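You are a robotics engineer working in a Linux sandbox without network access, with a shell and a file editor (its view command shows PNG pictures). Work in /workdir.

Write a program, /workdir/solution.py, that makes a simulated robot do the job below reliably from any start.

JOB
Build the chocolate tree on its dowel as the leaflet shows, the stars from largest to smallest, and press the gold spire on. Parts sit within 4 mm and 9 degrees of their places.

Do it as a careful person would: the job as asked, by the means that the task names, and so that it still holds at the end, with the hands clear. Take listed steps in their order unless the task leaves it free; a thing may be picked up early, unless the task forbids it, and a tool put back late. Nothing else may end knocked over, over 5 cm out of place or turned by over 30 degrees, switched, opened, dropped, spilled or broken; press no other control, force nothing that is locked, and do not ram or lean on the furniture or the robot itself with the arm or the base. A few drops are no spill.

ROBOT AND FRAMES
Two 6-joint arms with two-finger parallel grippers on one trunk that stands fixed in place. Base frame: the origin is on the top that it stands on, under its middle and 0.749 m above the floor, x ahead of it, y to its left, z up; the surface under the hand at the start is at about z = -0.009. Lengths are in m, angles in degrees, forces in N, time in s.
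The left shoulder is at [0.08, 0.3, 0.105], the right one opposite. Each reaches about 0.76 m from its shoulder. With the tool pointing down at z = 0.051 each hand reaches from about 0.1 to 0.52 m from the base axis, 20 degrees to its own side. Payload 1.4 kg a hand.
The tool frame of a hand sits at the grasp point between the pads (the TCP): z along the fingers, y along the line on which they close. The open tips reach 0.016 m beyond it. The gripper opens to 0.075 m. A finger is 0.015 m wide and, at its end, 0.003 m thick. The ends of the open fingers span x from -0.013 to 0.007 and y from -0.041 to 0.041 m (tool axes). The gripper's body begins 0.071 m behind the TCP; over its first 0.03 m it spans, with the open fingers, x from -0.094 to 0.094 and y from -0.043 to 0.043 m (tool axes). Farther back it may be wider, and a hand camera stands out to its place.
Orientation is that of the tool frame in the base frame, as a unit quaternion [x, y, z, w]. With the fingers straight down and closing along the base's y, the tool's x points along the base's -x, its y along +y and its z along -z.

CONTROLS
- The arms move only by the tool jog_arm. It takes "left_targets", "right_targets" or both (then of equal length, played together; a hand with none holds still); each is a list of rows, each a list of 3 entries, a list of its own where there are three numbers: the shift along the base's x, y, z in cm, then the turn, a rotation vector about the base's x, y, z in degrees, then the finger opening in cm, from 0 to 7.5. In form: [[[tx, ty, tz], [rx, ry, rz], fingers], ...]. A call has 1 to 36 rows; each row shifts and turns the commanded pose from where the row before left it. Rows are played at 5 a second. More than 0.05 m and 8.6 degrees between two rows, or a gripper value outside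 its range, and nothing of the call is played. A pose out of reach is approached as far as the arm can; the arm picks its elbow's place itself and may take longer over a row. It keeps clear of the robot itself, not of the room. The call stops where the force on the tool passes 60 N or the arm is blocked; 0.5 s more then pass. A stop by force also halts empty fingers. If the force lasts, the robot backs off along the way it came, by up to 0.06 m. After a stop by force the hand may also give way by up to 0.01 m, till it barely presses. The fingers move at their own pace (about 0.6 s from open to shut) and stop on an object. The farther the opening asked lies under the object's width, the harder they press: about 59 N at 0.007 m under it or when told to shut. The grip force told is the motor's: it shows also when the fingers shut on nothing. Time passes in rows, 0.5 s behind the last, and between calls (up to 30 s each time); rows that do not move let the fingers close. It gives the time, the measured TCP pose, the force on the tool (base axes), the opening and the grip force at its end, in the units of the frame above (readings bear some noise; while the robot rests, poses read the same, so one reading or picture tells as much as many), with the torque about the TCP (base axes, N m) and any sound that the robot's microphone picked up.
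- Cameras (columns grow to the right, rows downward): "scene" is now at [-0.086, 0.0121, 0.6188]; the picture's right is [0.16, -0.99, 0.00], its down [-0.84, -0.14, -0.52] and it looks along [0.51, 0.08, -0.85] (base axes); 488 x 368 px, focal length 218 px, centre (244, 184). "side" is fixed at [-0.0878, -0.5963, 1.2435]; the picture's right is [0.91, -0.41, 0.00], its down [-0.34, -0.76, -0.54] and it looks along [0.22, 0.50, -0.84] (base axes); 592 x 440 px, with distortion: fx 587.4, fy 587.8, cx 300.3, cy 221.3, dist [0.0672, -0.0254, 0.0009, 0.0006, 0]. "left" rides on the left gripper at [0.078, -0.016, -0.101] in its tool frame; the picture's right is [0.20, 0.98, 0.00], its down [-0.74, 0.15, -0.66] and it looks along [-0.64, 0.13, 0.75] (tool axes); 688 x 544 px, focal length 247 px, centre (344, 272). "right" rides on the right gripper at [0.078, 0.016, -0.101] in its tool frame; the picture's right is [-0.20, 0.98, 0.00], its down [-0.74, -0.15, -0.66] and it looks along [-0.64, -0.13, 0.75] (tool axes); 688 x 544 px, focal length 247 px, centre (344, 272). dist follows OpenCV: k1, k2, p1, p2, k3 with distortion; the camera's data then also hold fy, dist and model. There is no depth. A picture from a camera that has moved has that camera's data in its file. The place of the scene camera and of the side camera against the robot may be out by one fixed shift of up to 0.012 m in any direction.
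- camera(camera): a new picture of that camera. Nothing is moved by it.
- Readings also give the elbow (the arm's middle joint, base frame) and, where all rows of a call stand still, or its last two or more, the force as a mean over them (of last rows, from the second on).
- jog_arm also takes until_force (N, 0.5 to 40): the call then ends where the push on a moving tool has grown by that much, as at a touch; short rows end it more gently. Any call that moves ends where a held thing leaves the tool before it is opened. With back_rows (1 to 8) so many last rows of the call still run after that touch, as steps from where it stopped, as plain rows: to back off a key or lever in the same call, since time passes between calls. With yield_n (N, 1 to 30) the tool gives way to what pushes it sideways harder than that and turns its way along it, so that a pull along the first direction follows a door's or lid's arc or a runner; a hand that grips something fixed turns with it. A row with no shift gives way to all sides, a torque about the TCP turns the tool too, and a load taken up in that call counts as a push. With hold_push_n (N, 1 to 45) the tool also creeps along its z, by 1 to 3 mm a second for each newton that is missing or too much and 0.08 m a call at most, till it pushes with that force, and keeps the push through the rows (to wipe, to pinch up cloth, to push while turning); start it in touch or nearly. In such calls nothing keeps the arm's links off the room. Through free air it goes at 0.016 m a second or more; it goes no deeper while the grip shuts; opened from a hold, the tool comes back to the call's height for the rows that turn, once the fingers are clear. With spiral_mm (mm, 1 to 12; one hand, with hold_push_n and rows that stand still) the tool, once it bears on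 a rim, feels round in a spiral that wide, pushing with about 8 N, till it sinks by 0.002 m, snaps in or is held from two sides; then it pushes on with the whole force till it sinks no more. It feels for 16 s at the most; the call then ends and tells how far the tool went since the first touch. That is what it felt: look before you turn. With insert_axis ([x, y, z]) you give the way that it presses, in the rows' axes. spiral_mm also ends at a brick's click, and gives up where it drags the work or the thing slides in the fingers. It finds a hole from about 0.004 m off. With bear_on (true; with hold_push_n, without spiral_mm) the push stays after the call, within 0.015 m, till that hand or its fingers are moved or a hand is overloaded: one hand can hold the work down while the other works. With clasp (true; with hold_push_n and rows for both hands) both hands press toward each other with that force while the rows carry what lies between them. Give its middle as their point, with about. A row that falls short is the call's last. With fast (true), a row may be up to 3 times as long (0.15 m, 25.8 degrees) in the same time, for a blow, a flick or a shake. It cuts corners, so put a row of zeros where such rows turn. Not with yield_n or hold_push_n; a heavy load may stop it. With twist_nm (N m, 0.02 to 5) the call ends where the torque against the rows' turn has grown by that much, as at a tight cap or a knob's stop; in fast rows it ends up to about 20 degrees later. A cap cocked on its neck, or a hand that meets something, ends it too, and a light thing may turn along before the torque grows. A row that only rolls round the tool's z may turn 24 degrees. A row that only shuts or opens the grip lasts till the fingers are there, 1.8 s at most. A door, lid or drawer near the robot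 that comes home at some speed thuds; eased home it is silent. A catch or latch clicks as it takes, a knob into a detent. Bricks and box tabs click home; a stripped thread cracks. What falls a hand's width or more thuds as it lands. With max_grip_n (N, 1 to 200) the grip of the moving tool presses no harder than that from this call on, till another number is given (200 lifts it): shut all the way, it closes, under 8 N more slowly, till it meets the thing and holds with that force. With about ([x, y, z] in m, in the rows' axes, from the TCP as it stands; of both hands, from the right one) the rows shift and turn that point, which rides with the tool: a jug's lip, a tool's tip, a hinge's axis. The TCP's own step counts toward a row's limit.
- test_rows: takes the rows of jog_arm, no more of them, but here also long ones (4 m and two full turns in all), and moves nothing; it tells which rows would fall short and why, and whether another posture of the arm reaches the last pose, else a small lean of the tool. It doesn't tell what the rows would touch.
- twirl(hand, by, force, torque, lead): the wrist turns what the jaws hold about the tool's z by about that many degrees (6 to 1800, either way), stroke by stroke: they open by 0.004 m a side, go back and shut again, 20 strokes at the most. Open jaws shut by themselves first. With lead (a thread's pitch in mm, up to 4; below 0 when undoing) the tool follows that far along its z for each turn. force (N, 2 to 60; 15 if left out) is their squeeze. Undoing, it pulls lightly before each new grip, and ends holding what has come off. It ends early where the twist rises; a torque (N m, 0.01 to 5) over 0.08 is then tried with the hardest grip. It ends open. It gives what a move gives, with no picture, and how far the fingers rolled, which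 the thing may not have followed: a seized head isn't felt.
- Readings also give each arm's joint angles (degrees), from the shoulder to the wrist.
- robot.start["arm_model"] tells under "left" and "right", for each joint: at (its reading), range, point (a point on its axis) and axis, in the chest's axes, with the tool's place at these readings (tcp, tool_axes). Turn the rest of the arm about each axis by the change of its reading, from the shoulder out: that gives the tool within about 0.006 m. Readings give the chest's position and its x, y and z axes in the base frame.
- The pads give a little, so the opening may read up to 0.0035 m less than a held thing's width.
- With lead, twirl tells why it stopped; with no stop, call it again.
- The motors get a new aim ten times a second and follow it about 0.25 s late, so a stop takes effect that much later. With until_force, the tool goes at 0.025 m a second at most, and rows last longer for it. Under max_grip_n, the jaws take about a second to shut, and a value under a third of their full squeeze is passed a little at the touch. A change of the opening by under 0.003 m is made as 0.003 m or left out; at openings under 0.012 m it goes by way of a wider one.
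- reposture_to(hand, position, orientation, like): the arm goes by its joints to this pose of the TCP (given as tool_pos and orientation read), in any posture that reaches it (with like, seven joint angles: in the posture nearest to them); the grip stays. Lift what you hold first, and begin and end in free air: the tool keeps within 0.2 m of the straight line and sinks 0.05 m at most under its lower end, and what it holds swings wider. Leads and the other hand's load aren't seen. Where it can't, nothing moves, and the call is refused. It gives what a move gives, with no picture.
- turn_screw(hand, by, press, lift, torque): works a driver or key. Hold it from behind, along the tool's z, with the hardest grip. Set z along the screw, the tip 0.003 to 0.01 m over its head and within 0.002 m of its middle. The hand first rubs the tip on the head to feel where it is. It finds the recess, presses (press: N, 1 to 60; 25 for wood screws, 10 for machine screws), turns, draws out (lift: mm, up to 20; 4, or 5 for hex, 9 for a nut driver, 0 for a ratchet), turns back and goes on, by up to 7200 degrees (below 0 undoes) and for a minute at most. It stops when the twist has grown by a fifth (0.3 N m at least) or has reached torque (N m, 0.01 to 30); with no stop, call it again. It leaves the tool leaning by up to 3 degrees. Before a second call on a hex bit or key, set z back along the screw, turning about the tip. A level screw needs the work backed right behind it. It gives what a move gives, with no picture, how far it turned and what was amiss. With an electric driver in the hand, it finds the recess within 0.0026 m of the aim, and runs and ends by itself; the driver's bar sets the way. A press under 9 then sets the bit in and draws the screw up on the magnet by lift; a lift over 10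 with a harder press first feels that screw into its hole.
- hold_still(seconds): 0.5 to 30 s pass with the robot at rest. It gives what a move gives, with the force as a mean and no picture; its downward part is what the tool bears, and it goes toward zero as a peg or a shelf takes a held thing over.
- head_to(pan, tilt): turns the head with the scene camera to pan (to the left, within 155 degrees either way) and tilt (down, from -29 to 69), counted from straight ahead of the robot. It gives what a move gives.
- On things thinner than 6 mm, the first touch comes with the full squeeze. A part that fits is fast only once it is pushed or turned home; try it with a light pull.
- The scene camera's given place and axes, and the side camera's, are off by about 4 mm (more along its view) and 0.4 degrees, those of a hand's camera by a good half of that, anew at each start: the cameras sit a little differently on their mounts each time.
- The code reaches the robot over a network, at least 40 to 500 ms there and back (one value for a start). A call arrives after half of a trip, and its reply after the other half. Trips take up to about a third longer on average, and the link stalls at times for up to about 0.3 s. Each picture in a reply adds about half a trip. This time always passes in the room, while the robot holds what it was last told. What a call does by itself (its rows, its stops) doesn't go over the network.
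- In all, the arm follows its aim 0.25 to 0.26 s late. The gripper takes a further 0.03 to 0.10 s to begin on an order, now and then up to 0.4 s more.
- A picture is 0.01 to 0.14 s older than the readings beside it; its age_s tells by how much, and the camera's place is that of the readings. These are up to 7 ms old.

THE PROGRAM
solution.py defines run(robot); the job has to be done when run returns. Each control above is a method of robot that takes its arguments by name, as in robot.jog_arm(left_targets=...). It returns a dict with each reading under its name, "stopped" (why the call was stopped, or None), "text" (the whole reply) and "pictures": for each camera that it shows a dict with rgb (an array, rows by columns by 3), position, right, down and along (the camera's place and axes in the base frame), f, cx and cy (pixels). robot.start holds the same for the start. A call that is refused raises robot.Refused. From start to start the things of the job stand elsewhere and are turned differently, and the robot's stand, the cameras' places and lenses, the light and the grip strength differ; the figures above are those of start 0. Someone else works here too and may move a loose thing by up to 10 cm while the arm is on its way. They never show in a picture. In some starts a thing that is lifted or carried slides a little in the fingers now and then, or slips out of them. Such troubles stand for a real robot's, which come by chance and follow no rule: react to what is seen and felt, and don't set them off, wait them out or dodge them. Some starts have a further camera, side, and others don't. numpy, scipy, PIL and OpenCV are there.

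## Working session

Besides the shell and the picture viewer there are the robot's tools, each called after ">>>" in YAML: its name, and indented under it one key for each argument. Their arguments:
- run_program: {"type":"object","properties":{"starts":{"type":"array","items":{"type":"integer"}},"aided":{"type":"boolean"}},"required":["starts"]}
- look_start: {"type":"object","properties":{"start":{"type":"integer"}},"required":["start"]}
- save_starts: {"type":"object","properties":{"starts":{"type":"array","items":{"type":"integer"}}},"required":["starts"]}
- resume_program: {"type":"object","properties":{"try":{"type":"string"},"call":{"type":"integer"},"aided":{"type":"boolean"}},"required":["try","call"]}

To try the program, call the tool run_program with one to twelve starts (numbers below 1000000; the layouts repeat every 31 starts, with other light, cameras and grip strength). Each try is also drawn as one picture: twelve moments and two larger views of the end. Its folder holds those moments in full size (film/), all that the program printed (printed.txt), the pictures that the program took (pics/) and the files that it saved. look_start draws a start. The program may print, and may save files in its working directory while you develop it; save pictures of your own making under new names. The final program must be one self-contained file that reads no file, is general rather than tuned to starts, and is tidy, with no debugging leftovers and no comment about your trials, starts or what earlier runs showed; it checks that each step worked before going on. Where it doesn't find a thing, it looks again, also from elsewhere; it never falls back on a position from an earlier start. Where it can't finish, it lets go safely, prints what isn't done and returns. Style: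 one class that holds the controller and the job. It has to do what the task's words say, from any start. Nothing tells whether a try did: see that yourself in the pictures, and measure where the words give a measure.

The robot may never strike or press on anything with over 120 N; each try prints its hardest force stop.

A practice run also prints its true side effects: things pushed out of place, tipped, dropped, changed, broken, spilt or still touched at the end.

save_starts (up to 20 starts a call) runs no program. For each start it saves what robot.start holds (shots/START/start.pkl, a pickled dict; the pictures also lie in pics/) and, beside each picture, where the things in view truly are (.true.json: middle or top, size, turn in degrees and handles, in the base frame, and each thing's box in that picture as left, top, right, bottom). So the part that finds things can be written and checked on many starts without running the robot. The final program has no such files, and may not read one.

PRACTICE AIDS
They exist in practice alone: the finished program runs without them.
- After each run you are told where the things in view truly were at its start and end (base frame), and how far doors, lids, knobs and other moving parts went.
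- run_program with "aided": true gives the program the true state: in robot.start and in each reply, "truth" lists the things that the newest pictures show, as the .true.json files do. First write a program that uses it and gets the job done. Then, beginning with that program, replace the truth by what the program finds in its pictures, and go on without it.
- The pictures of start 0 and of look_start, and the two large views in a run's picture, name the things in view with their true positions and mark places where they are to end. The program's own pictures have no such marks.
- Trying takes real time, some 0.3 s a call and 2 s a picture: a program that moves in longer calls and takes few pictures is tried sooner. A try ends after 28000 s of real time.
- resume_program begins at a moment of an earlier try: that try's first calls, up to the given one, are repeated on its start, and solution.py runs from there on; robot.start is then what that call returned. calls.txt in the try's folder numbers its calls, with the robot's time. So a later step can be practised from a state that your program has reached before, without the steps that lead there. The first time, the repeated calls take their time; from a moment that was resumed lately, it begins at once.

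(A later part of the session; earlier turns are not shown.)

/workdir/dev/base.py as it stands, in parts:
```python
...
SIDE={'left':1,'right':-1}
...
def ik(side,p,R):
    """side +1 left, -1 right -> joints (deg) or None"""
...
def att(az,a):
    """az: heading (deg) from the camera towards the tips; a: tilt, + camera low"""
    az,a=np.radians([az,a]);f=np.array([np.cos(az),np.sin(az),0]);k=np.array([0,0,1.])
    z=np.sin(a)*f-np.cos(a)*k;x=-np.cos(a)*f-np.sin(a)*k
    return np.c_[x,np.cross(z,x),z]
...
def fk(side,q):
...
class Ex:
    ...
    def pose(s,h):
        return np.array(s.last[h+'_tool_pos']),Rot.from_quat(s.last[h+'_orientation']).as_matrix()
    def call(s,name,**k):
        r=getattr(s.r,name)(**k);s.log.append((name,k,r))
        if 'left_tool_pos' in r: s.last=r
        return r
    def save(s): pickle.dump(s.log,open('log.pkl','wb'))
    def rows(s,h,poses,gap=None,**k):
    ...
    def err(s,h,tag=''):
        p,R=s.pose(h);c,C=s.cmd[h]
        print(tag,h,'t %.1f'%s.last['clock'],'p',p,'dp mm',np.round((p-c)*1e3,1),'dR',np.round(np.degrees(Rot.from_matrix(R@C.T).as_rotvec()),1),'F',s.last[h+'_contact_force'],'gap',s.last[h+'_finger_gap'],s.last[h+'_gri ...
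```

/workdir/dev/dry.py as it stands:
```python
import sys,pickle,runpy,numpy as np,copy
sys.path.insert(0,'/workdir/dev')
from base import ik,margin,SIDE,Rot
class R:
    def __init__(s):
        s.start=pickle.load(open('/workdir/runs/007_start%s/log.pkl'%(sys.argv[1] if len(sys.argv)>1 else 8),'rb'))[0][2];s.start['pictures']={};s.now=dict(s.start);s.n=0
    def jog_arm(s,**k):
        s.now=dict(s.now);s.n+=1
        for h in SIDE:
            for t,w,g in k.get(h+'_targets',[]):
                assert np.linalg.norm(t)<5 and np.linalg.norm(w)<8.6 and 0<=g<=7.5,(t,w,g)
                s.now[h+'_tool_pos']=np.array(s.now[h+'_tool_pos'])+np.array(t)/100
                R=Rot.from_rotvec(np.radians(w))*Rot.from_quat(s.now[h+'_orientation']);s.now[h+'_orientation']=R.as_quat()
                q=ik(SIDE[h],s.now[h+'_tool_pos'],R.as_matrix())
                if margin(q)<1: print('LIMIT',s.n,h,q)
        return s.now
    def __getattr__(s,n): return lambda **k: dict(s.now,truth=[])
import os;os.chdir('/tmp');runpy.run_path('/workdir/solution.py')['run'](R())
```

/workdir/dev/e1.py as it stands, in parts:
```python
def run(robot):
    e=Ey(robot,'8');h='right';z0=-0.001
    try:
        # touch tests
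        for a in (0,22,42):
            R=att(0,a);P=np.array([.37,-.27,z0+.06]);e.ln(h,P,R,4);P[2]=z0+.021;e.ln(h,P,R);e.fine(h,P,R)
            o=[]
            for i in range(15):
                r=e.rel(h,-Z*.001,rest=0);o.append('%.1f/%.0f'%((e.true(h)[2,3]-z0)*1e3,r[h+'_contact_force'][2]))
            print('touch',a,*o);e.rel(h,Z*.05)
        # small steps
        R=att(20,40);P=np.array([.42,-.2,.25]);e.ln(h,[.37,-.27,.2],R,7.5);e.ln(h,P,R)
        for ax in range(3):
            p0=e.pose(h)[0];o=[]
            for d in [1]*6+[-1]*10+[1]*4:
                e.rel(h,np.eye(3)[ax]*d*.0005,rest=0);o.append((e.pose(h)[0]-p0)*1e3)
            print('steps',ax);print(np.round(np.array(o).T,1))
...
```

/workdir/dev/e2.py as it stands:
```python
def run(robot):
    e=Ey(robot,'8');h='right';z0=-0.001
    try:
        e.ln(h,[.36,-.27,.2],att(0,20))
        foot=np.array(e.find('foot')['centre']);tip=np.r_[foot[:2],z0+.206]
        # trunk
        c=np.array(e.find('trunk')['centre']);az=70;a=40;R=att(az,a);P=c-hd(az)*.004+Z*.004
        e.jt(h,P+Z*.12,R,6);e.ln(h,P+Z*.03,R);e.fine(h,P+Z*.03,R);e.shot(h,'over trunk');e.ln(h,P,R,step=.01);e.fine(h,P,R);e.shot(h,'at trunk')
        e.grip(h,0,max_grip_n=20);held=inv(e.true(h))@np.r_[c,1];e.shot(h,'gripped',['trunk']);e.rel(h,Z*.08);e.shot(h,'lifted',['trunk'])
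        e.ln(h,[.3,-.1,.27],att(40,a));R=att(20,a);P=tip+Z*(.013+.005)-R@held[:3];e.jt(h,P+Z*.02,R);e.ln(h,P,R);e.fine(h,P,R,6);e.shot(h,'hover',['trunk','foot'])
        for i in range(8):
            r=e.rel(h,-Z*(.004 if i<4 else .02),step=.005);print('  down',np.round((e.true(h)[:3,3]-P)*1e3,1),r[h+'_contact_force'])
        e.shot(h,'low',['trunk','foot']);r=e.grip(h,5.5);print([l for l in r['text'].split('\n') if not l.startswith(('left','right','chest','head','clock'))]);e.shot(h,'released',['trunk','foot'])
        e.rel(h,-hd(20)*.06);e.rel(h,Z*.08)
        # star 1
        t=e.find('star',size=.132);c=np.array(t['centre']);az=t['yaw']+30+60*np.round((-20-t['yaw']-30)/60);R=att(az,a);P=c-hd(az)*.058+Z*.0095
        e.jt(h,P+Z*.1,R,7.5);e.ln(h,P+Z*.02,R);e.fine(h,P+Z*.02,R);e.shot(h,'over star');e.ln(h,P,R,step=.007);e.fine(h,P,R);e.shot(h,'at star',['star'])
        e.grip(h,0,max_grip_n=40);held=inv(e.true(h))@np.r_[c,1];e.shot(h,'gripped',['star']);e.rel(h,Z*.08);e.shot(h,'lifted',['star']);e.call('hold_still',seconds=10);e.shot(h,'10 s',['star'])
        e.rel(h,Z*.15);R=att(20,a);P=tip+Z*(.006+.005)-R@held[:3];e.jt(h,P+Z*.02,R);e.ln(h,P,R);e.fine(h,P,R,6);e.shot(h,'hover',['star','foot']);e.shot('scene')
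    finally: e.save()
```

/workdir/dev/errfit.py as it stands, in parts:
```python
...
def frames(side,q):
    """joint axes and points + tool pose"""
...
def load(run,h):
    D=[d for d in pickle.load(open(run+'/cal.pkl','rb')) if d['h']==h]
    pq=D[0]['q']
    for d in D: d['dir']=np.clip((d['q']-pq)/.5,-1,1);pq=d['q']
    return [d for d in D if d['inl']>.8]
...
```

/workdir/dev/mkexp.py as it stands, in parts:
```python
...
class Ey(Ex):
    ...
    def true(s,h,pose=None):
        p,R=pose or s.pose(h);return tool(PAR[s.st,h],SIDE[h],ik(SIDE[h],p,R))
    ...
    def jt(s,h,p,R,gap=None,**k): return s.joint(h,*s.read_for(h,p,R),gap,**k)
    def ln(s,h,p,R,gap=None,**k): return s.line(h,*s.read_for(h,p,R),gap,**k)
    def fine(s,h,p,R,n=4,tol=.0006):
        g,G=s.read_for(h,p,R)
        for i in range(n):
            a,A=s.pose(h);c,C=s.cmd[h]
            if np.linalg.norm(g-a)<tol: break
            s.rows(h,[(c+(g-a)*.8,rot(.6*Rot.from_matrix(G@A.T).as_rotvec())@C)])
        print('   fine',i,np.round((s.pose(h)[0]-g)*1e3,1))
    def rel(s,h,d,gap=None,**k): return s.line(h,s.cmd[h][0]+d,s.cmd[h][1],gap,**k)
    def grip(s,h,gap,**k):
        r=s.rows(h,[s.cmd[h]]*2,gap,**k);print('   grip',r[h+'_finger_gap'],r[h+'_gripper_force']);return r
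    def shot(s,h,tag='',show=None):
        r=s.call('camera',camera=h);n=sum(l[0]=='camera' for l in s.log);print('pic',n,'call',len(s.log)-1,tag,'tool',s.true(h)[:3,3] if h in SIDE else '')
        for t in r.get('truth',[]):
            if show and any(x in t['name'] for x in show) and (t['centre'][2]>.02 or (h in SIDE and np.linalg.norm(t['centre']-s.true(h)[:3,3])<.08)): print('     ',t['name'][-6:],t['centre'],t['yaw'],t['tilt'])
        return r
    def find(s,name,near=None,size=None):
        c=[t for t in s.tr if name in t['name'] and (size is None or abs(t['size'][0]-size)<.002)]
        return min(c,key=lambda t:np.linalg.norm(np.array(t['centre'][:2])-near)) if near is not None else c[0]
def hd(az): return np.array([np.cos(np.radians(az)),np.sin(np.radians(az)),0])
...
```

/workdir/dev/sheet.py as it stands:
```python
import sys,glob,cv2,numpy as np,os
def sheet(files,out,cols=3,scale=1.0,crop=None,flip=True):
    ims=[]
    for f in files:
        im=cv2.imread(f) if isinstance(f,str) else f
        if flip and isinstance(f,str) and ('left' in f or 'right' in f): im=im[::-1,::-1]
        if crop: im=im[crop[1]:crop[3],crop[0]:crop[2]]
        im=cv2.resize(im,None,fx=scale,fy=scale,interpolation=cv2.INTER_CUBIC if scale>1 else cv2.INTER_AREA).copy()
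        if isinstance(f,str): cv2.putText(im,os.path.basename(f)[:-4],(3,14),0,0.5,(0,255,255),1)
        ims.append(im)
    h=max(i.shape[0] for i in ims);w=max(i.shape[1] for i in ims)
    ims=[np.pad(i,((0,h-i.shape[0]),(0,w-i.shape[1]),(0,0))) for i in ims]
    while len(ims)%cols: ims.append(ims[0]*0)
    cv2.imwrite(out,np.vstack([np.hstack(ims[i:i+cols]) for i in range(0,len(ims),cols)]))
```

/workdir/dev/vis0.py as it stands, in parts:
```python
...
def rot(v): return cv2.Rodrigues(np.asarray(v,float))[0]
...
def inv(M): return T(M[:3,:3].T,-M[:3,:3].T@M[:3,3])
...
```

View /workdir/v/a.png

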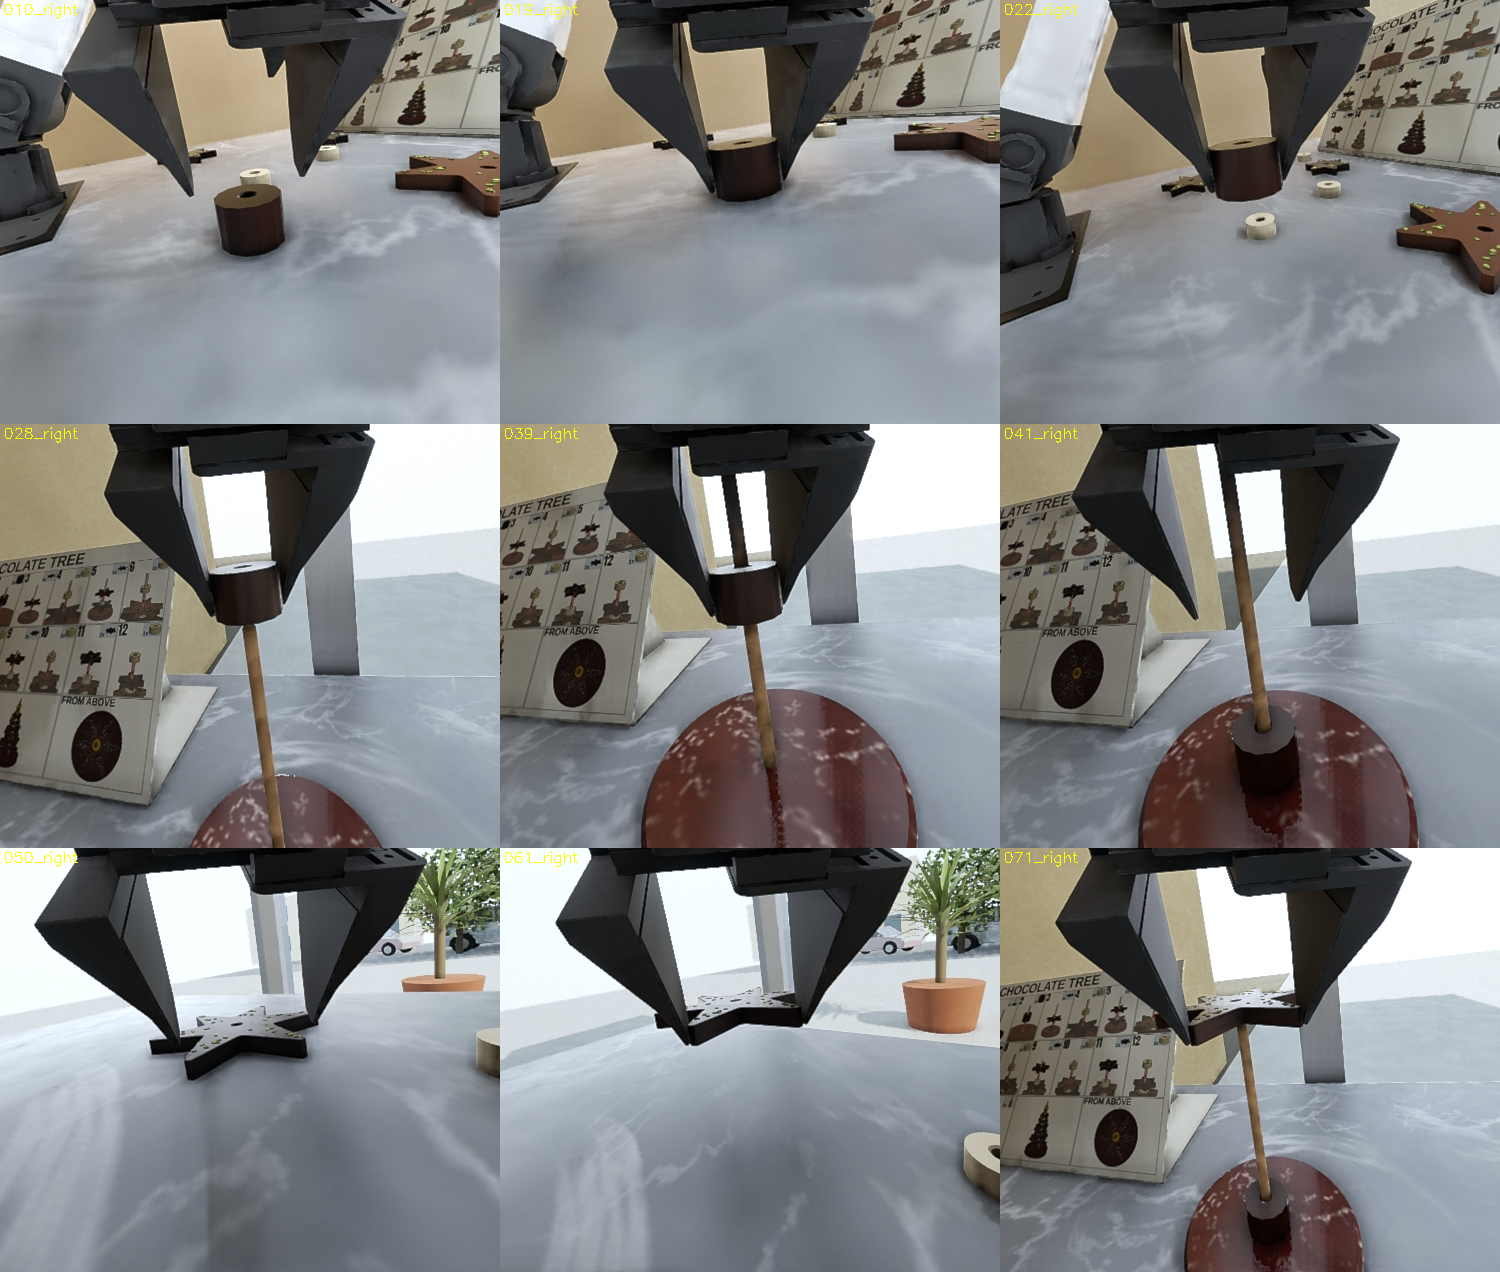

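```bash
cd /workdir; cat > dev/e3.py <<'EOF'
def run(robot):
    e=Ey(robot,'8');h='right';z0=-0.001
    try:
        foot=np.array(e.find('foot')['centre']);tip=np.r_[foot[:2],z0+.206]
        t=e.find('spire');c=np.array(t['centre']);az=t['yaw']-180;R=att(az,0);base=c-hd(az)*.034;base[2]=z0+.0125
        P=base+hd(az)*.010;P[2]=z0+.0185
        e.ln(h,P+Z*.1,R,5);e.ln(h,P+Z*.03,R);e.fine(h,P+Z*.03,R);e.shot(h,'over');e.ln(h,P,R,step=.01);e.shot(h,'at')
        e.grip(h,0,max_grip_n=60);held=inv(e.true(h))@np.r_[base,1];e.shot(h,'gripped',['spire']);e.rel(h,Z*.1);e.shot(h,'lifted',['spire'])
        e.jt(h,[.36,-.25,.27],att(10,40));R=att(20,88);P=tip+Z*.004-R@held[:3];e.jt(h,P+Z*.03,R);e.shot(h,'high',['spire']);e.ln(h,P,R);e.fine(h,P,R,6);e.shot(h,'hover',['spire','foot'])
        for i in range(22):
            r=e.rel(h,-Z*.002,rest=0);print('  down',np.round((e.true(h)[:3,3]-P)*1e3,1),r[h+'_contact_force'],[l for l in r['text'].split('\n') if 'heard' in l])
            if i in (5,10,15): e.shot(h,'',['spire','foot'])
            if r[h+'_contact_force'][2]>45: break
        e.shot(h,'low',['spire','foot']);e.rel(h,Z*.008);e.grip(h,5);e.rel(h,-hd(20)*.05);e.shot(h,'released',['spire','foot'])
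        # the table height of the camera
        e.jt(h,[.36,-.3,.25],att(0,45));R=att(0,60);P=np.array([.34,-.2,z0+.06]);R=att(40,60);P=np.array([.36,-.15,z0+.06]);e.jt(h,P+Z*.05,R);e.ln(h,P,R);o=[]
        for i in range(22):
            r=e.rel(h,-Z*.002,rest=0);o.append('%.1f/%.0f'%((e.true(h)[2,3]-z0)*1e3,r[h+'_contact_force'][2]))
            if r[h+'_contact_force'][2]>14 or 'reach' in r['text']: break
        print(*o);e.rel(h,Z*.1);e.jt(h,[.36,-.3,.25],att(0,45))
        for p,R in (([.22,-.3,.05],att(0,30)),([.1,-.05,.05],att(90,20)),([.3,.2,.15],att(70,50))):
            c,C=e.cmd[h];r=e.call('test_rows',right_targets=[[list((np.array(p)-c)*100),list(np.degrees(Rot.from_matrix(R@C.T).as_rotvec())),7.5]]);print(r.keys(),r['text'])
    finally: e.save()
EOF
python3 dev/mkexp.py dev/e3.py; python3 dev/dry.py 2>&1 | grep -E 'LIMIT|Error|Exce'
```

```text
(no output)
```

>>> run_program:
  starts: [8]
  aided: true

```text
start 8: the program ran to its end; ended at 88 s after 70 calls; force stops 0; side effects: none; picture: runs/010_start8/film.png
truly, at the start (base frame, m): marble tree foot middle [0.493, -0.149, 0.102], turned -22.0 degrees; chocolate trunk middle [0.212, 0.097, 0.012], turned -54.0 degrees; chocolate star middle [0.399, -0.431, 0.005], turned -133.0 degrees; white chocolate ring middle [0.259, 0.174, 0.006], turned 57.0 degrees; chocolate star middle [0.373, 0.047, 0.005], turned -101.0 degrees; white chocolate ring middle [0.374, 0.197, 0.006], turned 178.0 degrees; chocolate star middle [0.252, 0.392, 0.005], turned 38.0 degrees; white chocolate ring middle [0.248, -0.436, 0.006], turned 70.0 degrees; chocolate star middle [0.184, -0.084, 0.005], turned 85.0 degrees; white chocolate ring middle [0.29, -0.081, 0.006], turned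 -101.0 degrees; chocolate star middle [0.454, 0.277, 0.005], turned 65.0 degrees; white chocolate ring middle [0.483, 0.366, 0.006], turned 83.0 degrees; chocolate star middle [0.078, -0.129, 0.005], turned 34.0 degrees; gold spire middle [0.274, -0.295, 0.012], turned 178.0 degrees; chocolate tree leaflet middle [0.645, 0.195, 0.132], turned -93.0 degrees
truly, at the end (base frame, m): marble tree foot middle [0.497, -0.147, 0.102], turned -22.0 degrees; chocolate trunk middle [0.212, 0.097, 0.012], turned -54.0 degrees; chocolate star middle [0.399, -0.431, 0.005], turned -133.0 degrees; white chocolate ring middle [0.259, 0.174, 0.006], turned 57.0 degrees; chocolate star middle [0.373, 0.047, 0.005], turned -101.0 degrees; white chocolate ring middle [0.374, 0.197, 0.006], turned 178.0 degrees; chocolate star middle [0.252, 0.392, 0.005], turned 38.0 degrees; white chocolate ring middle [0.248, -0.436, 0.006], turned 70.0 degrees; chocolate star middle [0.184, -0.084, 0.005], turned 85.0 degrees; white chocolate ring middle [0.29, -0.081, 0.006], turned -101.0 degrees; chocolate star middle [0.454, 0.277, 0.005], turned 65.0 degrees; white chocolate ring middle [0.483, 0.366, 0.006], turned 83.0 degrees; chocolate star middle [0.078, -0.129, 0.005], turned 34.0 degrees; gold spire middle [0.497, -0.147, 0.227], turned -160.0 degrees; chocolate tree leaflet middle [0.645, 0.195, 0.132], turned -93.0 degrees
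-0.3  0.5 -0.1]
pic 6 call 18 hover tool [ 0.4867 -0.1506  0.2188]
      e foot [0.493, -0.149, 0.102] -22.0 0
       spire [0.492, -0.151, 0.245] -161.0 1
  down [-0.2  0.4 -1.2] [1.0, -0.6, 1.4] []
  down [ 0.7  0.8 -3.5] [0.0, -0.7, 1.8] []
  down [ 0.5  1.  -5.4] [-0.9, -0.8, 2.5] []
  down [ 0.   1.5 -7.3] [-0.5, -1.3, 1.3] []
  down [ 0.   2.3 -8.3] [0.1, -0.6, 1.8] []
  down [ 0.9  2.7 -8.6] [1.2, 0.6, 2.5] []
pic 7 call 25  tool [ 0.488  -0.1484  0.2103]
      e foot [0.493, -0.149, 0.102] -22.0 0
       spire [0.493, -0.148, 0.237] -160.0 2
  down [ 1.1  2.3 -9. ] [-1.9, -0.3, 3.5] []
  down [ 1.6  3.  -9.4] [-1.9, -1.7, 2.7] []
  down [ 2.2  2.  -9.8] [-1.4, -0.3, 3.0] []
  down [ 2.5  2.9 -9.9] [2.0, 0.2, 3.3] []
  down [  2.5   2.9 -10.1] [-2.4, -1.5, 3.5] []
pic 8 call 31  tool [ 0.4895 -0.1481  0.2088]
      e foot [0.495, -0.148, 0.102] -22.0 0
       spire [0.494, -0.148, 0.236] -160.0 3
  down [  2.4   2.2 -10.2] [2.1, 1.4, 4.2] []
  down [  2.8   2.5 -10.6] [-2.0, -1.3, 4.5] []
  down [  3.7   2.  -10.8] [-0.3, 0.3, 5.2] []
  down [  4.    2.9 -10.8] [2.4, 0.7, 5.9] []
  down [  4.    3.  -11.1] [-2.0, -1.2, 5.9] []
pic 9 call 37  tool [ 0.491  -0.148   0.2078]
      e foot [0.496, -0.148, 0.102] -22.0 0
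       spire [0.493, -0.148, 0.236] -160.0 5
  down [  3.4   3.7 -11.5] [-2.5, -1.5, 6.7] []
  down [  4.1   3.5 -11.5] [-2.0, -1.0, 5.9] []
  down [  5.    3.8 -11.9] [-3.3, -0.7, 6.6] []
  down [  4.4   3.4 -12. ] [1.3, 0.7, 6.0] []
  down [  4.6   3.3 -12.3] [-2.4, -0.5, 6.4] []
  down [  4.3   4.2 -12.4] [1.5, 0.3, 7.1] []
pic 10 call 44 low tool [ 0.4913 -0.1468  0.2066]
      e foot [0.498, -0.147, 0.102] -22.0 0
       spire [0.493, -0.148, 0.236] -160.0 8
   grip 0.0496 0.1
pic 11 call 48 released tool [ 0.4421 -0.1665  0.1879]
      e foot [0.497, -0.147, 0.102] -22.0 0
       spire [0.497, -0.147, 0.227] -160.0 0
57.7/2 55.4/3 53.2/-0 51.4/1 49.8/2 47.2/1 45.8/2 43.5/3 42.1/2 39.2/1 37.5/2 35.1/2 33.5/10 33.0/19
dict_keys(['stopped', 'text', 'right hand would fall short', 'truth', 'pictures']) right hand would fall short: row 1 (row 1: the arm would meet the robot's body; short by 0.066 m and 5.0 degrees; no clear posture reaches the last pose from here; it does with the tool turned by [-26.0, 0.0, -15.0] degrees about the base axes)
dict_keys(['stopped', 'text', 'every row is in reach', 'truth', 'pictures']) every row is in reach
dict_keys(['stopped', 'text', 'every row is in reach', 'truth', 'pictures']) every row is in reach
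```

```bash
cd /workdir; head -16 runs/010_start8/printed.txt; python3 -c "
import sys;sys.path.insert(0,'dev')
from sheet import *
f=sorted(glob.glob('runs/010_start8/pics/*right.png'))[1:]
sheet([f[i] for i in (0,2,4,5,9,10)],'v/a.png',3,1,(94,120,594,544))"
```

```text
   fine 1 [-0.2 -0.2 -0.2]
pic 1 call 4 over tool [ 0.2499 -0.2943  0.0474]
pic 2 call 6 at tool [ 0.2498 -0.2931  0.0184]
   grip 0.0215 55.9
pic 3 call 8 gripped tool [ 0.2497 -0.2941  0.0181]
       spire [0.274, -0.294, 0.012] 178.0 88
pic 4 call 10 lifted tool [ 0.2491 -0.2945  0.1164]
       spire [0.274, -0.295, 0.11] 178.0 88
pic 5 call 13 high tool [ 0.487  -0.1525  0.2464]
       spire [0.492, -0.153, 0.273] -161.0 1
   fine 3 [-0.3  0.5 -0.1]
pic 6 call 18 hover tool [ 0.4867 -0.1506  0.2188]
      e foot [0.493, -0.149, 0.102] -22.0 0
       spire [0.492, -0.151, 0.245] -161.0 1
  down [-0.2  0.4 -1.2] [1.0, -0.6, 1.4] []
  down [ 0.7  0.8 -3.5] [0.0, -0.7, 1.8] []
```

View /workdir/v/a.png

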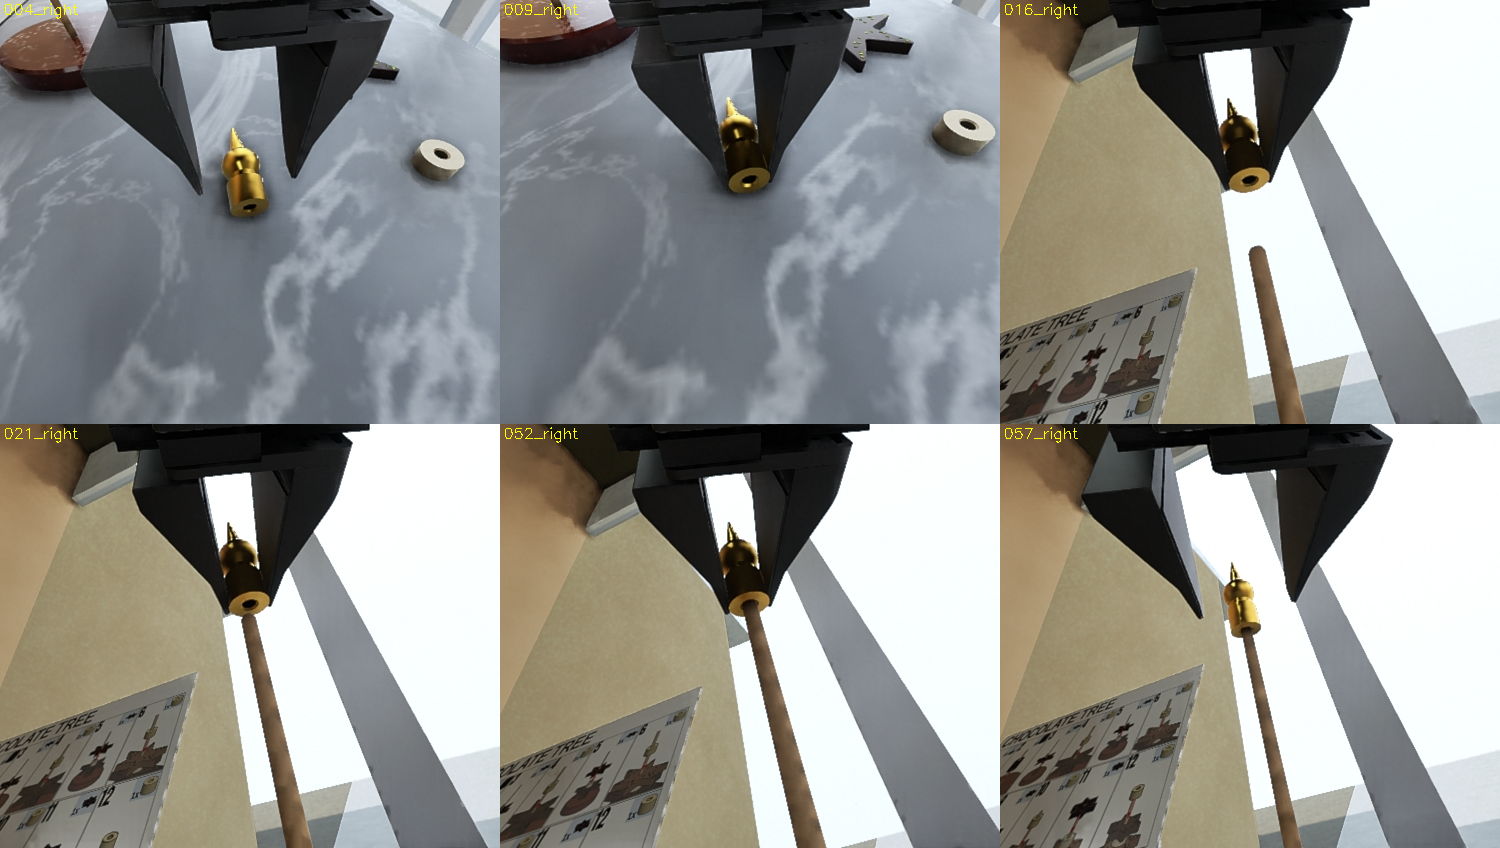

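```bash
cd /workdir; cat > dev/stiff.py <<'EOF'
import sys;sys.path.insert(0,'dev')
from errfit import *
from base import ik
def show(run,h,rng):
    log=pickle.load(open(run+'/log.pkl','rb'))
    r=log[0][2];p=np.array(r[h+'_tool_pos']);R=Rot.from_quat(r[h+'_orientation']).as_matrix()
    for i,(n,k,r) in enumerate(log):
        if n!='jog_arm' or h+'_targets' not in k: continue
        for t,w,g in k[h+'_targets']: p=p+np.array(t)/100;R=rot(np.radians(w))@R
        if i not in rng: continue
        qc=ik(SIDE[h],p,R);qr=np.array(r[h+'_joint angles'])[[0,1,3,4,5,6]];P,A,Tt=frames(SIDE[h],qr);F=np.array(r[h+'_contact_force']);M=np.array(r[h+'_moment'])
        tau=np.array([a@(np.cross(Tt[:3,3]-c,F)+M) for a,c in zip(A,P)])
        print(i,'dq',qr-qc,'tau',tau,'F',F,'M',M,'dp',(np.array(r[h+'_tool_pos'])-p)*1e3)
if __name__=='__main__':
    show('runs/010_start8','right',list(range(17,48,2))+list(range(62,70)));print()
    show('runs/008_start8','right',list(range(5,20,2))+list(range(26,40,2))+list(range(44,60,2)))
EOF
python3 dev/stiff.py
```

```text
17 dq [-0.13 -0.21  0.3   0.3   0.23 -0.11] tau [-0.23  0.27  1.11  0.51 -0.08 -0.05] F [-2.6 -1.5 -1.4] M [-0.04  0.05  0.01] dp [-0.91 -1.73 -2.46]
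19 dq [-0.03 -0.29  0.16  0.62  0.23 -0.11] tau [-0.43 -0.4  -0.67 -0.27 -0.18 -0.04] F [ 1.  -0.6  1.4] M [-0.03  0.09 -0.03] dp [-0.81 -1.83 -1.56]
21 dq [-0.03  0.02 -0.02  0.49  0.23 -0.11] tau [-0.26 -1.17 -1.01 -0.53 -0.13 -0.04] F [-0.9 -0.8  2.5] M [-0.03  0.02 -0.06] dp [-0.11 -1.23 -1.76]
23 dq [ 0.17 -0.08 -0.08  0.46  0.23 -0.11] tau [-0.27 -0.74 -0.8  -0.39 -0.1  -0.04] F [ 0.1 -0.6  1.8] M [-0.03  0.03  0.  ] dp [-0.61  0.17 -0.66]
27 dq [ 0.17  0.07 -0.16 -0.72  0.33 -0.11] tau [-0.38 -1.36 -0.86 -0.5  -0.11 -0.06] F [-1.9 -1.7  2.7] M [-0.05  0.06  0.05] dp [0.69 0.77 4.24]
29 dq [ 0.07  0.11 -0.3  -1.32  0.33 -0.11] tau [-0.2  -1.11 -1.76 -0.79 -0.06  0.01] F [2.  0.2 3.3] M [0.   0.07 0.02] dp [1.39 0.57 7.74]
33 dq [ 0.07 -0.13 -0.23 -2.46  0.33 -0.11] tau [-0.19 -2.11 -1.69 -0.95 -0.04 -0.04] F [-2.  -1.3  4.5] M [-0.05  0.07  0.05] dp [ 1.39  0.07 13.04]
35 dq [ 0.07 -0.04 -0.33 -3.23  0.23 -0.11] tau [ 0.07 -2.2  -3.07 -1.47  0.11  0.04] F [2.4 0.7 5.9] M [0.01 0.03 0.14] dp [ 2.39  0.37 16.84]
39 dq [ 0.07 -0.26 -0.42 -3.93  0.23 -0.11] tau [-0.13 -2.77 -2.39 -1.39 -0.05 -0.01] F [-2.  -1.   5.9] M [-0.01  0.01 -0.01] dp [ 2.29  0.87 22.14]
41 dq [ 0.07 -0.24 -0.29 -5.18  0.23 -0.11] tau [ 0.09 -2.39 -2.97 -1.48  0.03  0.02] F [1.3 0.7 6. ] M [ 0.    0.   -0.01] dp [ 2.39  0.77 25.64]
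43 dq [ 0.17 -0.43 -0.35 -5.52  0.23 -0.11] tau [-0.09 -2.85 -3.45 -1.74 -0.02 -0.03] F [1.5 0.3 7.1] M [-0.04  0.    0.01] dp [ 2.09  1.47 29.24]
45 dq [-0.03  0.04 -0.02 -5.23  0.23 -0.11] tau [-0.5  -0.53 -1.13 -0.53 -0.22 -0.09] F [ 2.3 -0.2  1.5] M [ 0.   -0.14 -0.07] dp [ 2.49  0.37 22.54]
47 dq [ 0.03  0.07 -0.3   0.01  0.39 -0.01] tau [ 0.11  0.45 -0.35 -0.07  0.02  0.  ] F [ 3.1  1.5 -0.5] M [ 0.01 -0.07 -0.04] dp [ 1.28 -0.43  2.14]
62 dq [ 0.05  0.13 -0.05  0.1   0.36  0.29] tau [ 0.12 -0.63 -0.7  -0.3   0.11  0.07] F [-0.5  0.2  2.4] M [-0.01  0.09 -0.02] dp [ 0.13 -0.64 -0.74]
63 dq [ 0.05  0.24 -0.03  0.06  0.36  0.29] tau [ 0.03 -0.59 -0.2  -0.09  0.08  0.06] F [-2.  -0.8  2.4] M [ 0.    0.03 -0.04] dp [ 0.13 -0.34 -1.14]
64 dq [ 0.05 -0.06 -0.11  0.44  0.36  0.29] tau [-0.03 -0.81  0.51  1.19  0.09  0.1 ] F [-6.9 -4.  10.4] M [-1.16  1.63  0.1 ] dp [-0.27 -0.74 -0.74]
65 dq [-0.15 -0.47 -0.28  1.12  0.26  0.39] tau [ 0.08 -2.   -1.45  0.99  0.14  0.18] F [-6.2 -3.4 19. ] M [-2.05  2.93  0.15] dp [-0.57 -1.34  0.76]
66 dq [ 0.05 -0.26  0.38 -0.25  0.26  0.29] tau [ 0.08  1.01  1.28  0.49 -0.06  0.  ] F [ 0.4  0.6 -3.3] M [ 0.   -0.04 -0.04] dp [-0.67 -0.74 -0.64]
67 dq [-0.38  0.24 -0.07 -0.35 -0.63 -0.48] tau [ 0.09  0.59  1.55  0.92  0.06 -0.01] F [-2.4  0.2 -3.8] M [ 0.01 -0.11  0.03] dp [ 2.18 -0.42  0.38]

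5 dq [ 0.    0.18 -0.46  0.74 -0.26 -0.19] tau [-0.34 -0.27 -0.45 -0.17 -0.15 -0.08] F [ 1.1 -1.1  0.8] M [0.04 0.05 0.03] dp [-0.31  0.69  1.25]
7 dq [ 0.    0.12 -0.33  0.57 -0.26 -0.19] tau [ 0.01 -0.52 -0.27  0.17  0.08  0.04] F [-0.3  0.1  2. ] M [ 0.05  0.04 -0.03] dp [-0.61  0.39  1.15]
9 dq [ 0.    0.05 -0.49  0.69 -0.26 -0.09] tau [ 0.02 -1.91 -2.58 -0.85 -0.03 -0.02] F [4.7 0.4 5.5] M [-0.06  0.11  0.04] dp [-0.21  0.69  1.85]
11 dq [-0.1  -0.12 -0.64  1.02 -0.26 -0.19] tau [-0.12 -2.81 -3.19 -0.74 -0.2  -0.06] F [ 4.7 -0.1  8.6] M [-0.16  0.1   0.05] dp [-0.21  0.19  3.55]
13 dq [-0.1  -0.3  -0.7   1.25 -0.26 -0.19] tau [ 0.36 -4.47 -4.6  -0.69 -0.05 -0.05] F [ 5.7  1.4 14.4] M [-0.28  0.22  0.1 ] dp [-0.41 -0.01  5.05]
15 dq [ 0.   -0.47 -0.85  1.47 -0.06  0.01] tau [ 0.1  -5.61 -5.03 -0.27 -0.15 -0.  ] F [ 4.4  0.7 18.6] M [-0.28  0.18  0.02] dp [-0.51  0.19  6.45]
17 dq [ 0.1  -0.75 -0.79  1.7  -0.06  0.01] tau [ 0.02 -6.32 -5.46 -0.05 -0.17 -0.03] F [ 4.3  0.4 21.5] M [-0.27  0.28  0.03] dp [-1.01  0.59  7.65]
19 dq [ 0.1   0.18  0.22  0.05 -0.06  0.01] tau [-0.1   0.7   0.38 -0.23 -0.02  0.05] F [ 0.5 -0.1 -2.6] M [ 0.02 -0.02 -0.05] dp [-1.41  0.29 -1.65]
26 dq [-0.   -0.13  0.18  0.04 -0.2   0.05] tau [-0.05 -0.14  0.27  0.35  0.   -0.03] F [-1.5 -0.4  1.1] M [0.03 0.06 0.03] dp [-1.02  0.5  -0.2 ]
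28 dq [-0.   -0.04  0.08  0.05 -0.2   0.05] tau [-0.07 -0.51 -0.53 -0.09 -0.01  0.  ] F [ 0.1 -0.2  1.9] M [0.03 0.05 0.  ] dp [-0.72  0.6  -0.  ]
30 dq [-0.   -0.25  0.09  0.35 -0.2   0.05] tau [ 0.13 -0.93 -0.4   0.24  0.03 -0.01] F [-2.   0.2  3.8] M [-0.03  0.    0.01] dp [-1.72  0.6   0.4 ]
32 dq [-0.   -0.37 -0.09  0.85 -0.2   0.05] tau [ 0.27 -2.77 -3.09 -0.72  0.   -0.01] F [1.3 1.  9.8] M [-0.15  0.18  0.  ] dp [-2.02  0.2   2.  ]
34 dq [ 0.1  -0.79 -0.08  0.95 -0.1   0.15] tau [ 0.17 -4.19 -4.01 -0.57 -0.07 -0.07] F [-0.5  0.4 15.5] M [-0.15  0.25  0.03] dp [-2.42  0.6   3.5 ]
36 dq [-0.   -1.02 -0.16  1.26 -0.1   0.15] tau [ 0.06 -4.98 -4.15 -0.16 -0.16 -0.05] F [-2.9  0.  19.2] M [-0.19  0.31 -0.03] dp [-2.32  0.4   5.3 ]
38 dq [-0.1  -1.15 -0.43  1.77 -0.1   0.05] tau [ 0.09 -5.85 -4.2   0.34 -0.18 -0.06] F [-5.9 -0.1 23.2] M [-0.23  0.33 -0.05] dp [-2.22 -0.2   6.7 ]
44 dq [0.05 0.01 0.01 0.37 0.12 0.17] tau [ 0.19 -0.57 -0.48 -0.09  0.08  0.05] F [-1.   0.6  2.4] M [ 0.    0.06 -0.03] dp [-1.42 -0.1  -0.62]
46 dq [ 0.15 -0.11 -0.19  0.6   0.12  0.17] tau [-0.02 -0.53 -0.59 -0.16 -0.03 -0.01] F [-0.3 -0.1  2.2] M [-0.01  0.08  0.  ] dp [-0.82  0.4   0.58]
48 dq [ 0.05 -0.04 -0.09  0.53  0.12  0.17] tau [ 0.13 -0.58 -0.6  -0.17  0.03  0.  ] F [-0.5  0.4  2.3] M [-0.03  0.05 -0.01] dp [-0.82 -0.    0.08]
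50 dq [ 0.25 -0.39 -0.19  0.87  0.22  0.17] tau [ 0.29 -1.88 -1.13 -0.1   0.16  0.01] F [-4.8  0.2  7.9] M [0.08 0.04 0.08] dp [-1.72  0.9   0.88]
52 dq [ 0.15 -0.43 -0.28  1.21  0.12  0.17] tau [ 0.09 -4.09 -1.7   0.37 -0.04  0.07] F [-13.5  -0.9  18.7] M [ 0.11  0.21 -0.05] dp [-2.12 -0.    1.08]
54 dq [ 0.15 -0.69 -0.47  1.76  0.12  0.17] tau [ 0.13 -4.89 -2.67  0.03 -0.09  0.03] F [-13.5  -0.8  21.8] M [ 0.04  0.28 -0.05] dp [-2.42 -0.    2.18]
56 dq [ 0.05 -0.85 -0.45  2.    0.12  0.17] tau [-0.11 -6.02 -2.85  0.26 -0.35 -0.05] F [-18.2  -1.8  27.2] M [-0.06  0.24 -0.11] dp [-2.92 -0.5   2.58]
58 dq [ 0.05 -1.22 -0.64  2.46  0.12  0.17] tau [ 0.38 -8.25 -4.56  0.   -0.02 -0.07] F [-22.5  -1.3  37.1] M [0.08 0.52 0.09] dp [-3.22 -0.2   3.98]
```

```bash
cd /workdir; cat > dev/e4.py <<'EOF'
KJ=np.array([370,370,400,17,17,17.])
def press(e,h,forces,tag):
    sd=SIDE[h];q0=ik(sd,*e.pose(h));P,A,Tt=frames(sd,q0);tau=np.array([a@np.cross(Tt[:3,3]-c,-Z) for a,c in zip(A,P)]);p0,R0=e.pose(h)
    for F in forces:
        r=e.rows(h,[fk(sd,q0+np.degrees(tau*F/KJ))]*2);p,R=e.pose(h)
        print(tag,F,'dp',np.round((p-p0)*1e3,1),'dR',np.round(np.degrees(Rot.from_matrix(R@R0.T).as_rotvec()),1),r[h+'_contact_force'],[l for l in r['text'].split('\n') if 'heard' in l],[(t['centre'],t['tilt']) for t in e.call('camera',camera=h)['truth'] if 'spire' in t['name']] if F%8==0 else '')
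def run(robot):
    e=Ey(robot,'8');h='right';z0=-0.001
    try:
        foot=np.array(e.find('foot')['centre']);tip=np.r_[foot[:2],z0+.206]
        t=e.find('spire');c=np.array(t['centre']);az=t['yaw']-180;R=att(az,0);base=c-hd(az)*.034;base[2]=z0+.0125
        P=base+hd(az)*.010;P[2]=z0+.0185
        e.ln(h,P+Z*.1,R,5);e.ln(h,P+Z*.03,R);e.fine(h,P+Z*.03,R);e.ln(h,P,R,step=.01)
        e.grip(h,0,max_grip_n=60);held=inv(e.true(h))@np.r_[base,1];e.rel(h,Z*.1)
        e.jt(h,[.36,-.25,.27],att(10,40));R=att(20,88);P=tip+Z*.004-R@held[:3]+[.001,.001,0];e.jt(h,P+Z*.03,R);e.ln(h,P,R);e.fine(h,P,R,6);e.shot(h,'hover',['spire','foot'])
        for i in range(6):
            r=e.rel(h,-Z*.002,rest=0);print('  down',np.round((e.true(h)[:3,3]-P)*1e3,1),r[h+'_contact_force'])
        press(e,h,[2,4,6,8,10,12,14,16,18,20,22,24,26,28,30,32,24,16,8,0,-2,-4,-6,-8,-4,0],'level')
        e.grip(h,5);e.rel(h,-hd(20)*.05);e.shot(h,'released',['spire','foot'])
        e.jt(h,[.36,-.3,.25],att(0,45))
        for a,z in((45,.028),(50,.03),(55,.04),(70,.07),(85,.11)):
            R=att(55,a);P=np.array([.37,-.14,z0+z]);e.jt(h,P+Z*.05,R);e.ln(h,P,R);o=[]
            for i in range(22):
                r=e.rel(h,-Z*.002,rest=0);o.append('%.1f/%.0f'%((e.true(h)[2,3]-z0)*1e3,r[h+'_contact_force'][2]))
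                if r[h+'_contact_force'][2]>12 or 'reach' in r['text']: break
            print(a,*o[-5:],r[h+'_contact_force'],r[h+'_moment']);e.rel(h,Z*.06)
    finally: e.save()
EOF
python3 dev/mkexp.py dev/e4.py; python3 dev/dry.py 2>&1 | grep -E 'LIMIT|Error|Exce'
```

```text
(no output)
```

>>> run_program:
  starts: [8]
  aided: true

```text
start 8: the program crashed; ended at 48 s after 38 calls; force stops 0; side effects: tr spire is still touched; picture: runs/011_start8/film.png
truly, at the start (base frame, m): marble tree foot middle [0.493, -0.149, 0.102], turned -22.0 degrees; chocolate trunk middle [0.212, 0.097, 0.012], turned -54.0 degrees; chocolate star middle [0.399, -0.431, 0.005], turned -133.0 degrees; white chocolate ring middle [0.259, 0.174, 0.006], turned 57.0 degrees; chocolate star middle [0.373, 0.047, 0.005], turned -101.0 degrees; white chocolate ring middle [0.374, 0.197, 0.006], turned 178.0 degrees; chocolate star middle [0.252, 0.392, 0.005], turned 38.0 degrees; white chocolate ring middle [0.248, -0.436, 0.006], turned 70.0 degrees; chocolate star middle [0.184, -0.084, 0.005], turned 85.0 degrees; white chocolate ring middle [0.29, -0.081, 0.006], turned -101.0 degrees; chocolate star middle [0.454, 0.277, 0.005], turned 65.0 degrees; white chocolate ring middle [0.483, 0.366, 0.006], turned 83.0 degrees; chocolate star middle [0.078, -0.129, 0.005], turned 34.0 degrees; gold spire middle [0.274, -0.295, 0.012], turned 178.0 degrees; chocolate tree leaflet middle [0.645, 0.195, 0.132], turned -93.0 degrees
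truly, at the end (base frame, m): marble tree foot middle [0.496, -0.148, 0.102], turned -22.0 degrees; chocolate trunk middle [0.212, 0.097, 0.012], turned -54.0 degrees; chocolate star middle [0.399, -0.431, 0.005], turned -133.0 degrees; white chocolate ring middle [0.259, 0.174, 0.006], turned 57.0 degrees; chocolate star middle [0.373, 0.047, 0.005], turned -101.0 degrees; white chocolate ring middle [0.374, 0.197, 0.006], turned 178.0 degrees; chocolate star middle [0.252, 0.392, 0.005], turned 38.0 degrees; white chocolate ring middle [0.248, -0.436, 0.006], turned 70.0 degrees; chocolate star middle [0.184, -0.084, 0.005], turned 85.0 degrees; white chocolate ring middle [0.29, -0.081, 0.006], turned -101.0 degrees; chocolate star middle [0.454, 0.277, 0.005], turned 65.0 degrees; white chocolate ring middle [0.483, 0.366, 0.006], turned 83.0 degrees; chocolate star middle [0.078, -0.129, 0.005], turned 34.0 degrees; gold spire middle [0.495, -0.147, 0.236], turned -160.0 degrees; chocolate tree leaflet middle [0.645, 0.195, 0.132], turned -93.0 degrees
, -1.3, 3.2]
level 2 dp [-0.2  0.2 -1.2] dR [0. 0. 0.] [-1.6, -1.1, 3.6] [] 
level 4 dp [-0.3  0.2 -2.9] dR [-0.2  0.5 -0.1] [0.5, -0.9, 2.1] [] 
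level 6 dp [ 0.2 -1.  -4.2] dR [-0.3  0.6 -0.3] [-2.1, -1.3, 5.1] [] 
level 8 dp [ 0.2 -0.1 -5. ] dR [-0.3  0.7 -0.3] [-4.0, -2.7, 6.9] [] [([0.494, -0.148, 0.236], 2)]
level 10 dp [ 0.   0.2 -5.4] dR [-0.4  0.8 -0.2] [-2.3, -1.4, 6.8] [] 
level 12 dp [-0.5 -0.7 -6.9] dR [-0.4  1.  -0.2] [4.9, 2.8, 8.4] [] 
level 14 dp [-0.2 -0.7 -8. ] dR [-0.5  1.2 -0.3] [-2.2, -1.0, 10.8] [] 
level 16 dp [ 0.1 -1.3 -9.1] dR [-0.6  1.5 -0.3] [-2.5, -0.9, 12.3] [] [([0.494, -0.148, 0.236], 2)]
level 18 dp [ 0.  -1.3 -9.9] dR [-0.7  1.6 -0.4] [-2.6, -0.7, 11.9] [] 
level 20 dp [ -0.3  -0.4 -12. ] dR [-0.9  1.7 -0.1] [2.0, 0.5, 15.0] [] 
level 22 dp [ -0.9   0.  -14. ] dR [-1.   2.1  0. ] [2.1, 1.0, 12.8] [] 
level 24 dp [ -0.4  -0.3 -17.7] dR [-1.4  2.9 -0. ] [-0.2, -0.9, 15.0] [] [([0.494, -0.147, 0.236], 2)]
level 26 dp [ -0.3  -1.  -18.7] dR [-1.4  3.2 -0. ] [-2.7, -0.6, 17.1] [] 
level 28 dp [ -1.  -1. -19.] dR [-1.5  3.2  0.1] [4.6, 1.1, 19.0] [] 
STOPPED stopped in row 2 (right hand): the arm was blocked; the commanded pose is now the measured one : [[1.0, 0.0, 0.0001], [0.0, 1.0, 0.0], [-0.0001, 0.0, 1.0]]
head pan, tilt: [-5.6, 56.3]
stops so far: 1
stopped in row 2 (right hand): the arm was blocked; the commanded pose is now the measured one
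level 30 dp [ 1.9 -0.3 -0.7] dR [-0.3 -1.2 -0. ] [-1.6, 0.3, 1.2] [] 
Traceback (most recent call last):
  File "solution.py", line 155, in run
    press(e,h,[2,4,6,8,10,12,14,16,18,20,22,24,26,28,30,32,24,16,8,0,-2,-4,-6,-8,-4,0],'level')
    ~~~~~^^^^^^^^^^^^^^^^^^^^^^^^^^^^^^^^^^^^^^^^^^^^^^^^^^^^^^^^^^^^^^^^^^^^^^^^^^^^^^^^^^^^^^
  File "solution.py", line 142, in press
    r=e.rows(h,[fk(sd,q0+np.degrees(tau*F/KJ))]*2);p,R=e.pose(h)
  File "solution.py", line 55, in rows
    r=s.call('jog_arm',**{h+'_targets':rows[i:i+36]},**k)
  File "solution.py", line 44, in call
    r=getattr(s.r,name)(**k);s.log.append((name,k,r))
Refused: row 1 steps farther than a row can; nothing moved
```

```bash
cd /workdir; head -12 runs/011_start8/printed.txt; python3 -c "
import sys;sys.path.insert(0,'dev')
from sheet import *
f=sorted(glob.glob('runs/011_start8/pics/*right.png'))[1:];g=sorted(glob.glob('runs/010_start8/pics/*right.png'))[1:]
sheet(f[:4]+[g[i] for i in (5,6,9,10)],'v/a.png',4,4,(294,250,394,370))"
```

```text
   fine 1 [-0.2  0.2  0.4]
   grip 0.0215 56.1
   fine 3 [0.3 0.  0.5]
pic 1 call 13 hover tool [ 0.4879 -0.1491  0.2192]
      e foot [0.493, -0.149, 0.102] -22.0 0
       spire [0.493, -0.149, 0.245] -160.0 2
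  down [-0.   0.8 -0.1] [-0.6, -0.5, 2.2]
  down [ 0.3  1.  -3.4] [0.4, -1.1, 2.3]
  down [ 0.4  1.5 -4.4] [0.4, -0.6, 1.8]
  down [ 0.8  1.1 -6.2] [-0.6, -1.2, 2.1]
  down [ 0.5  1.1 -7.4] [0.7, -1.1, 2.0]
  down [ 1.6  1.7 -7. ] [-0.4, -1.3, 3.2]
```

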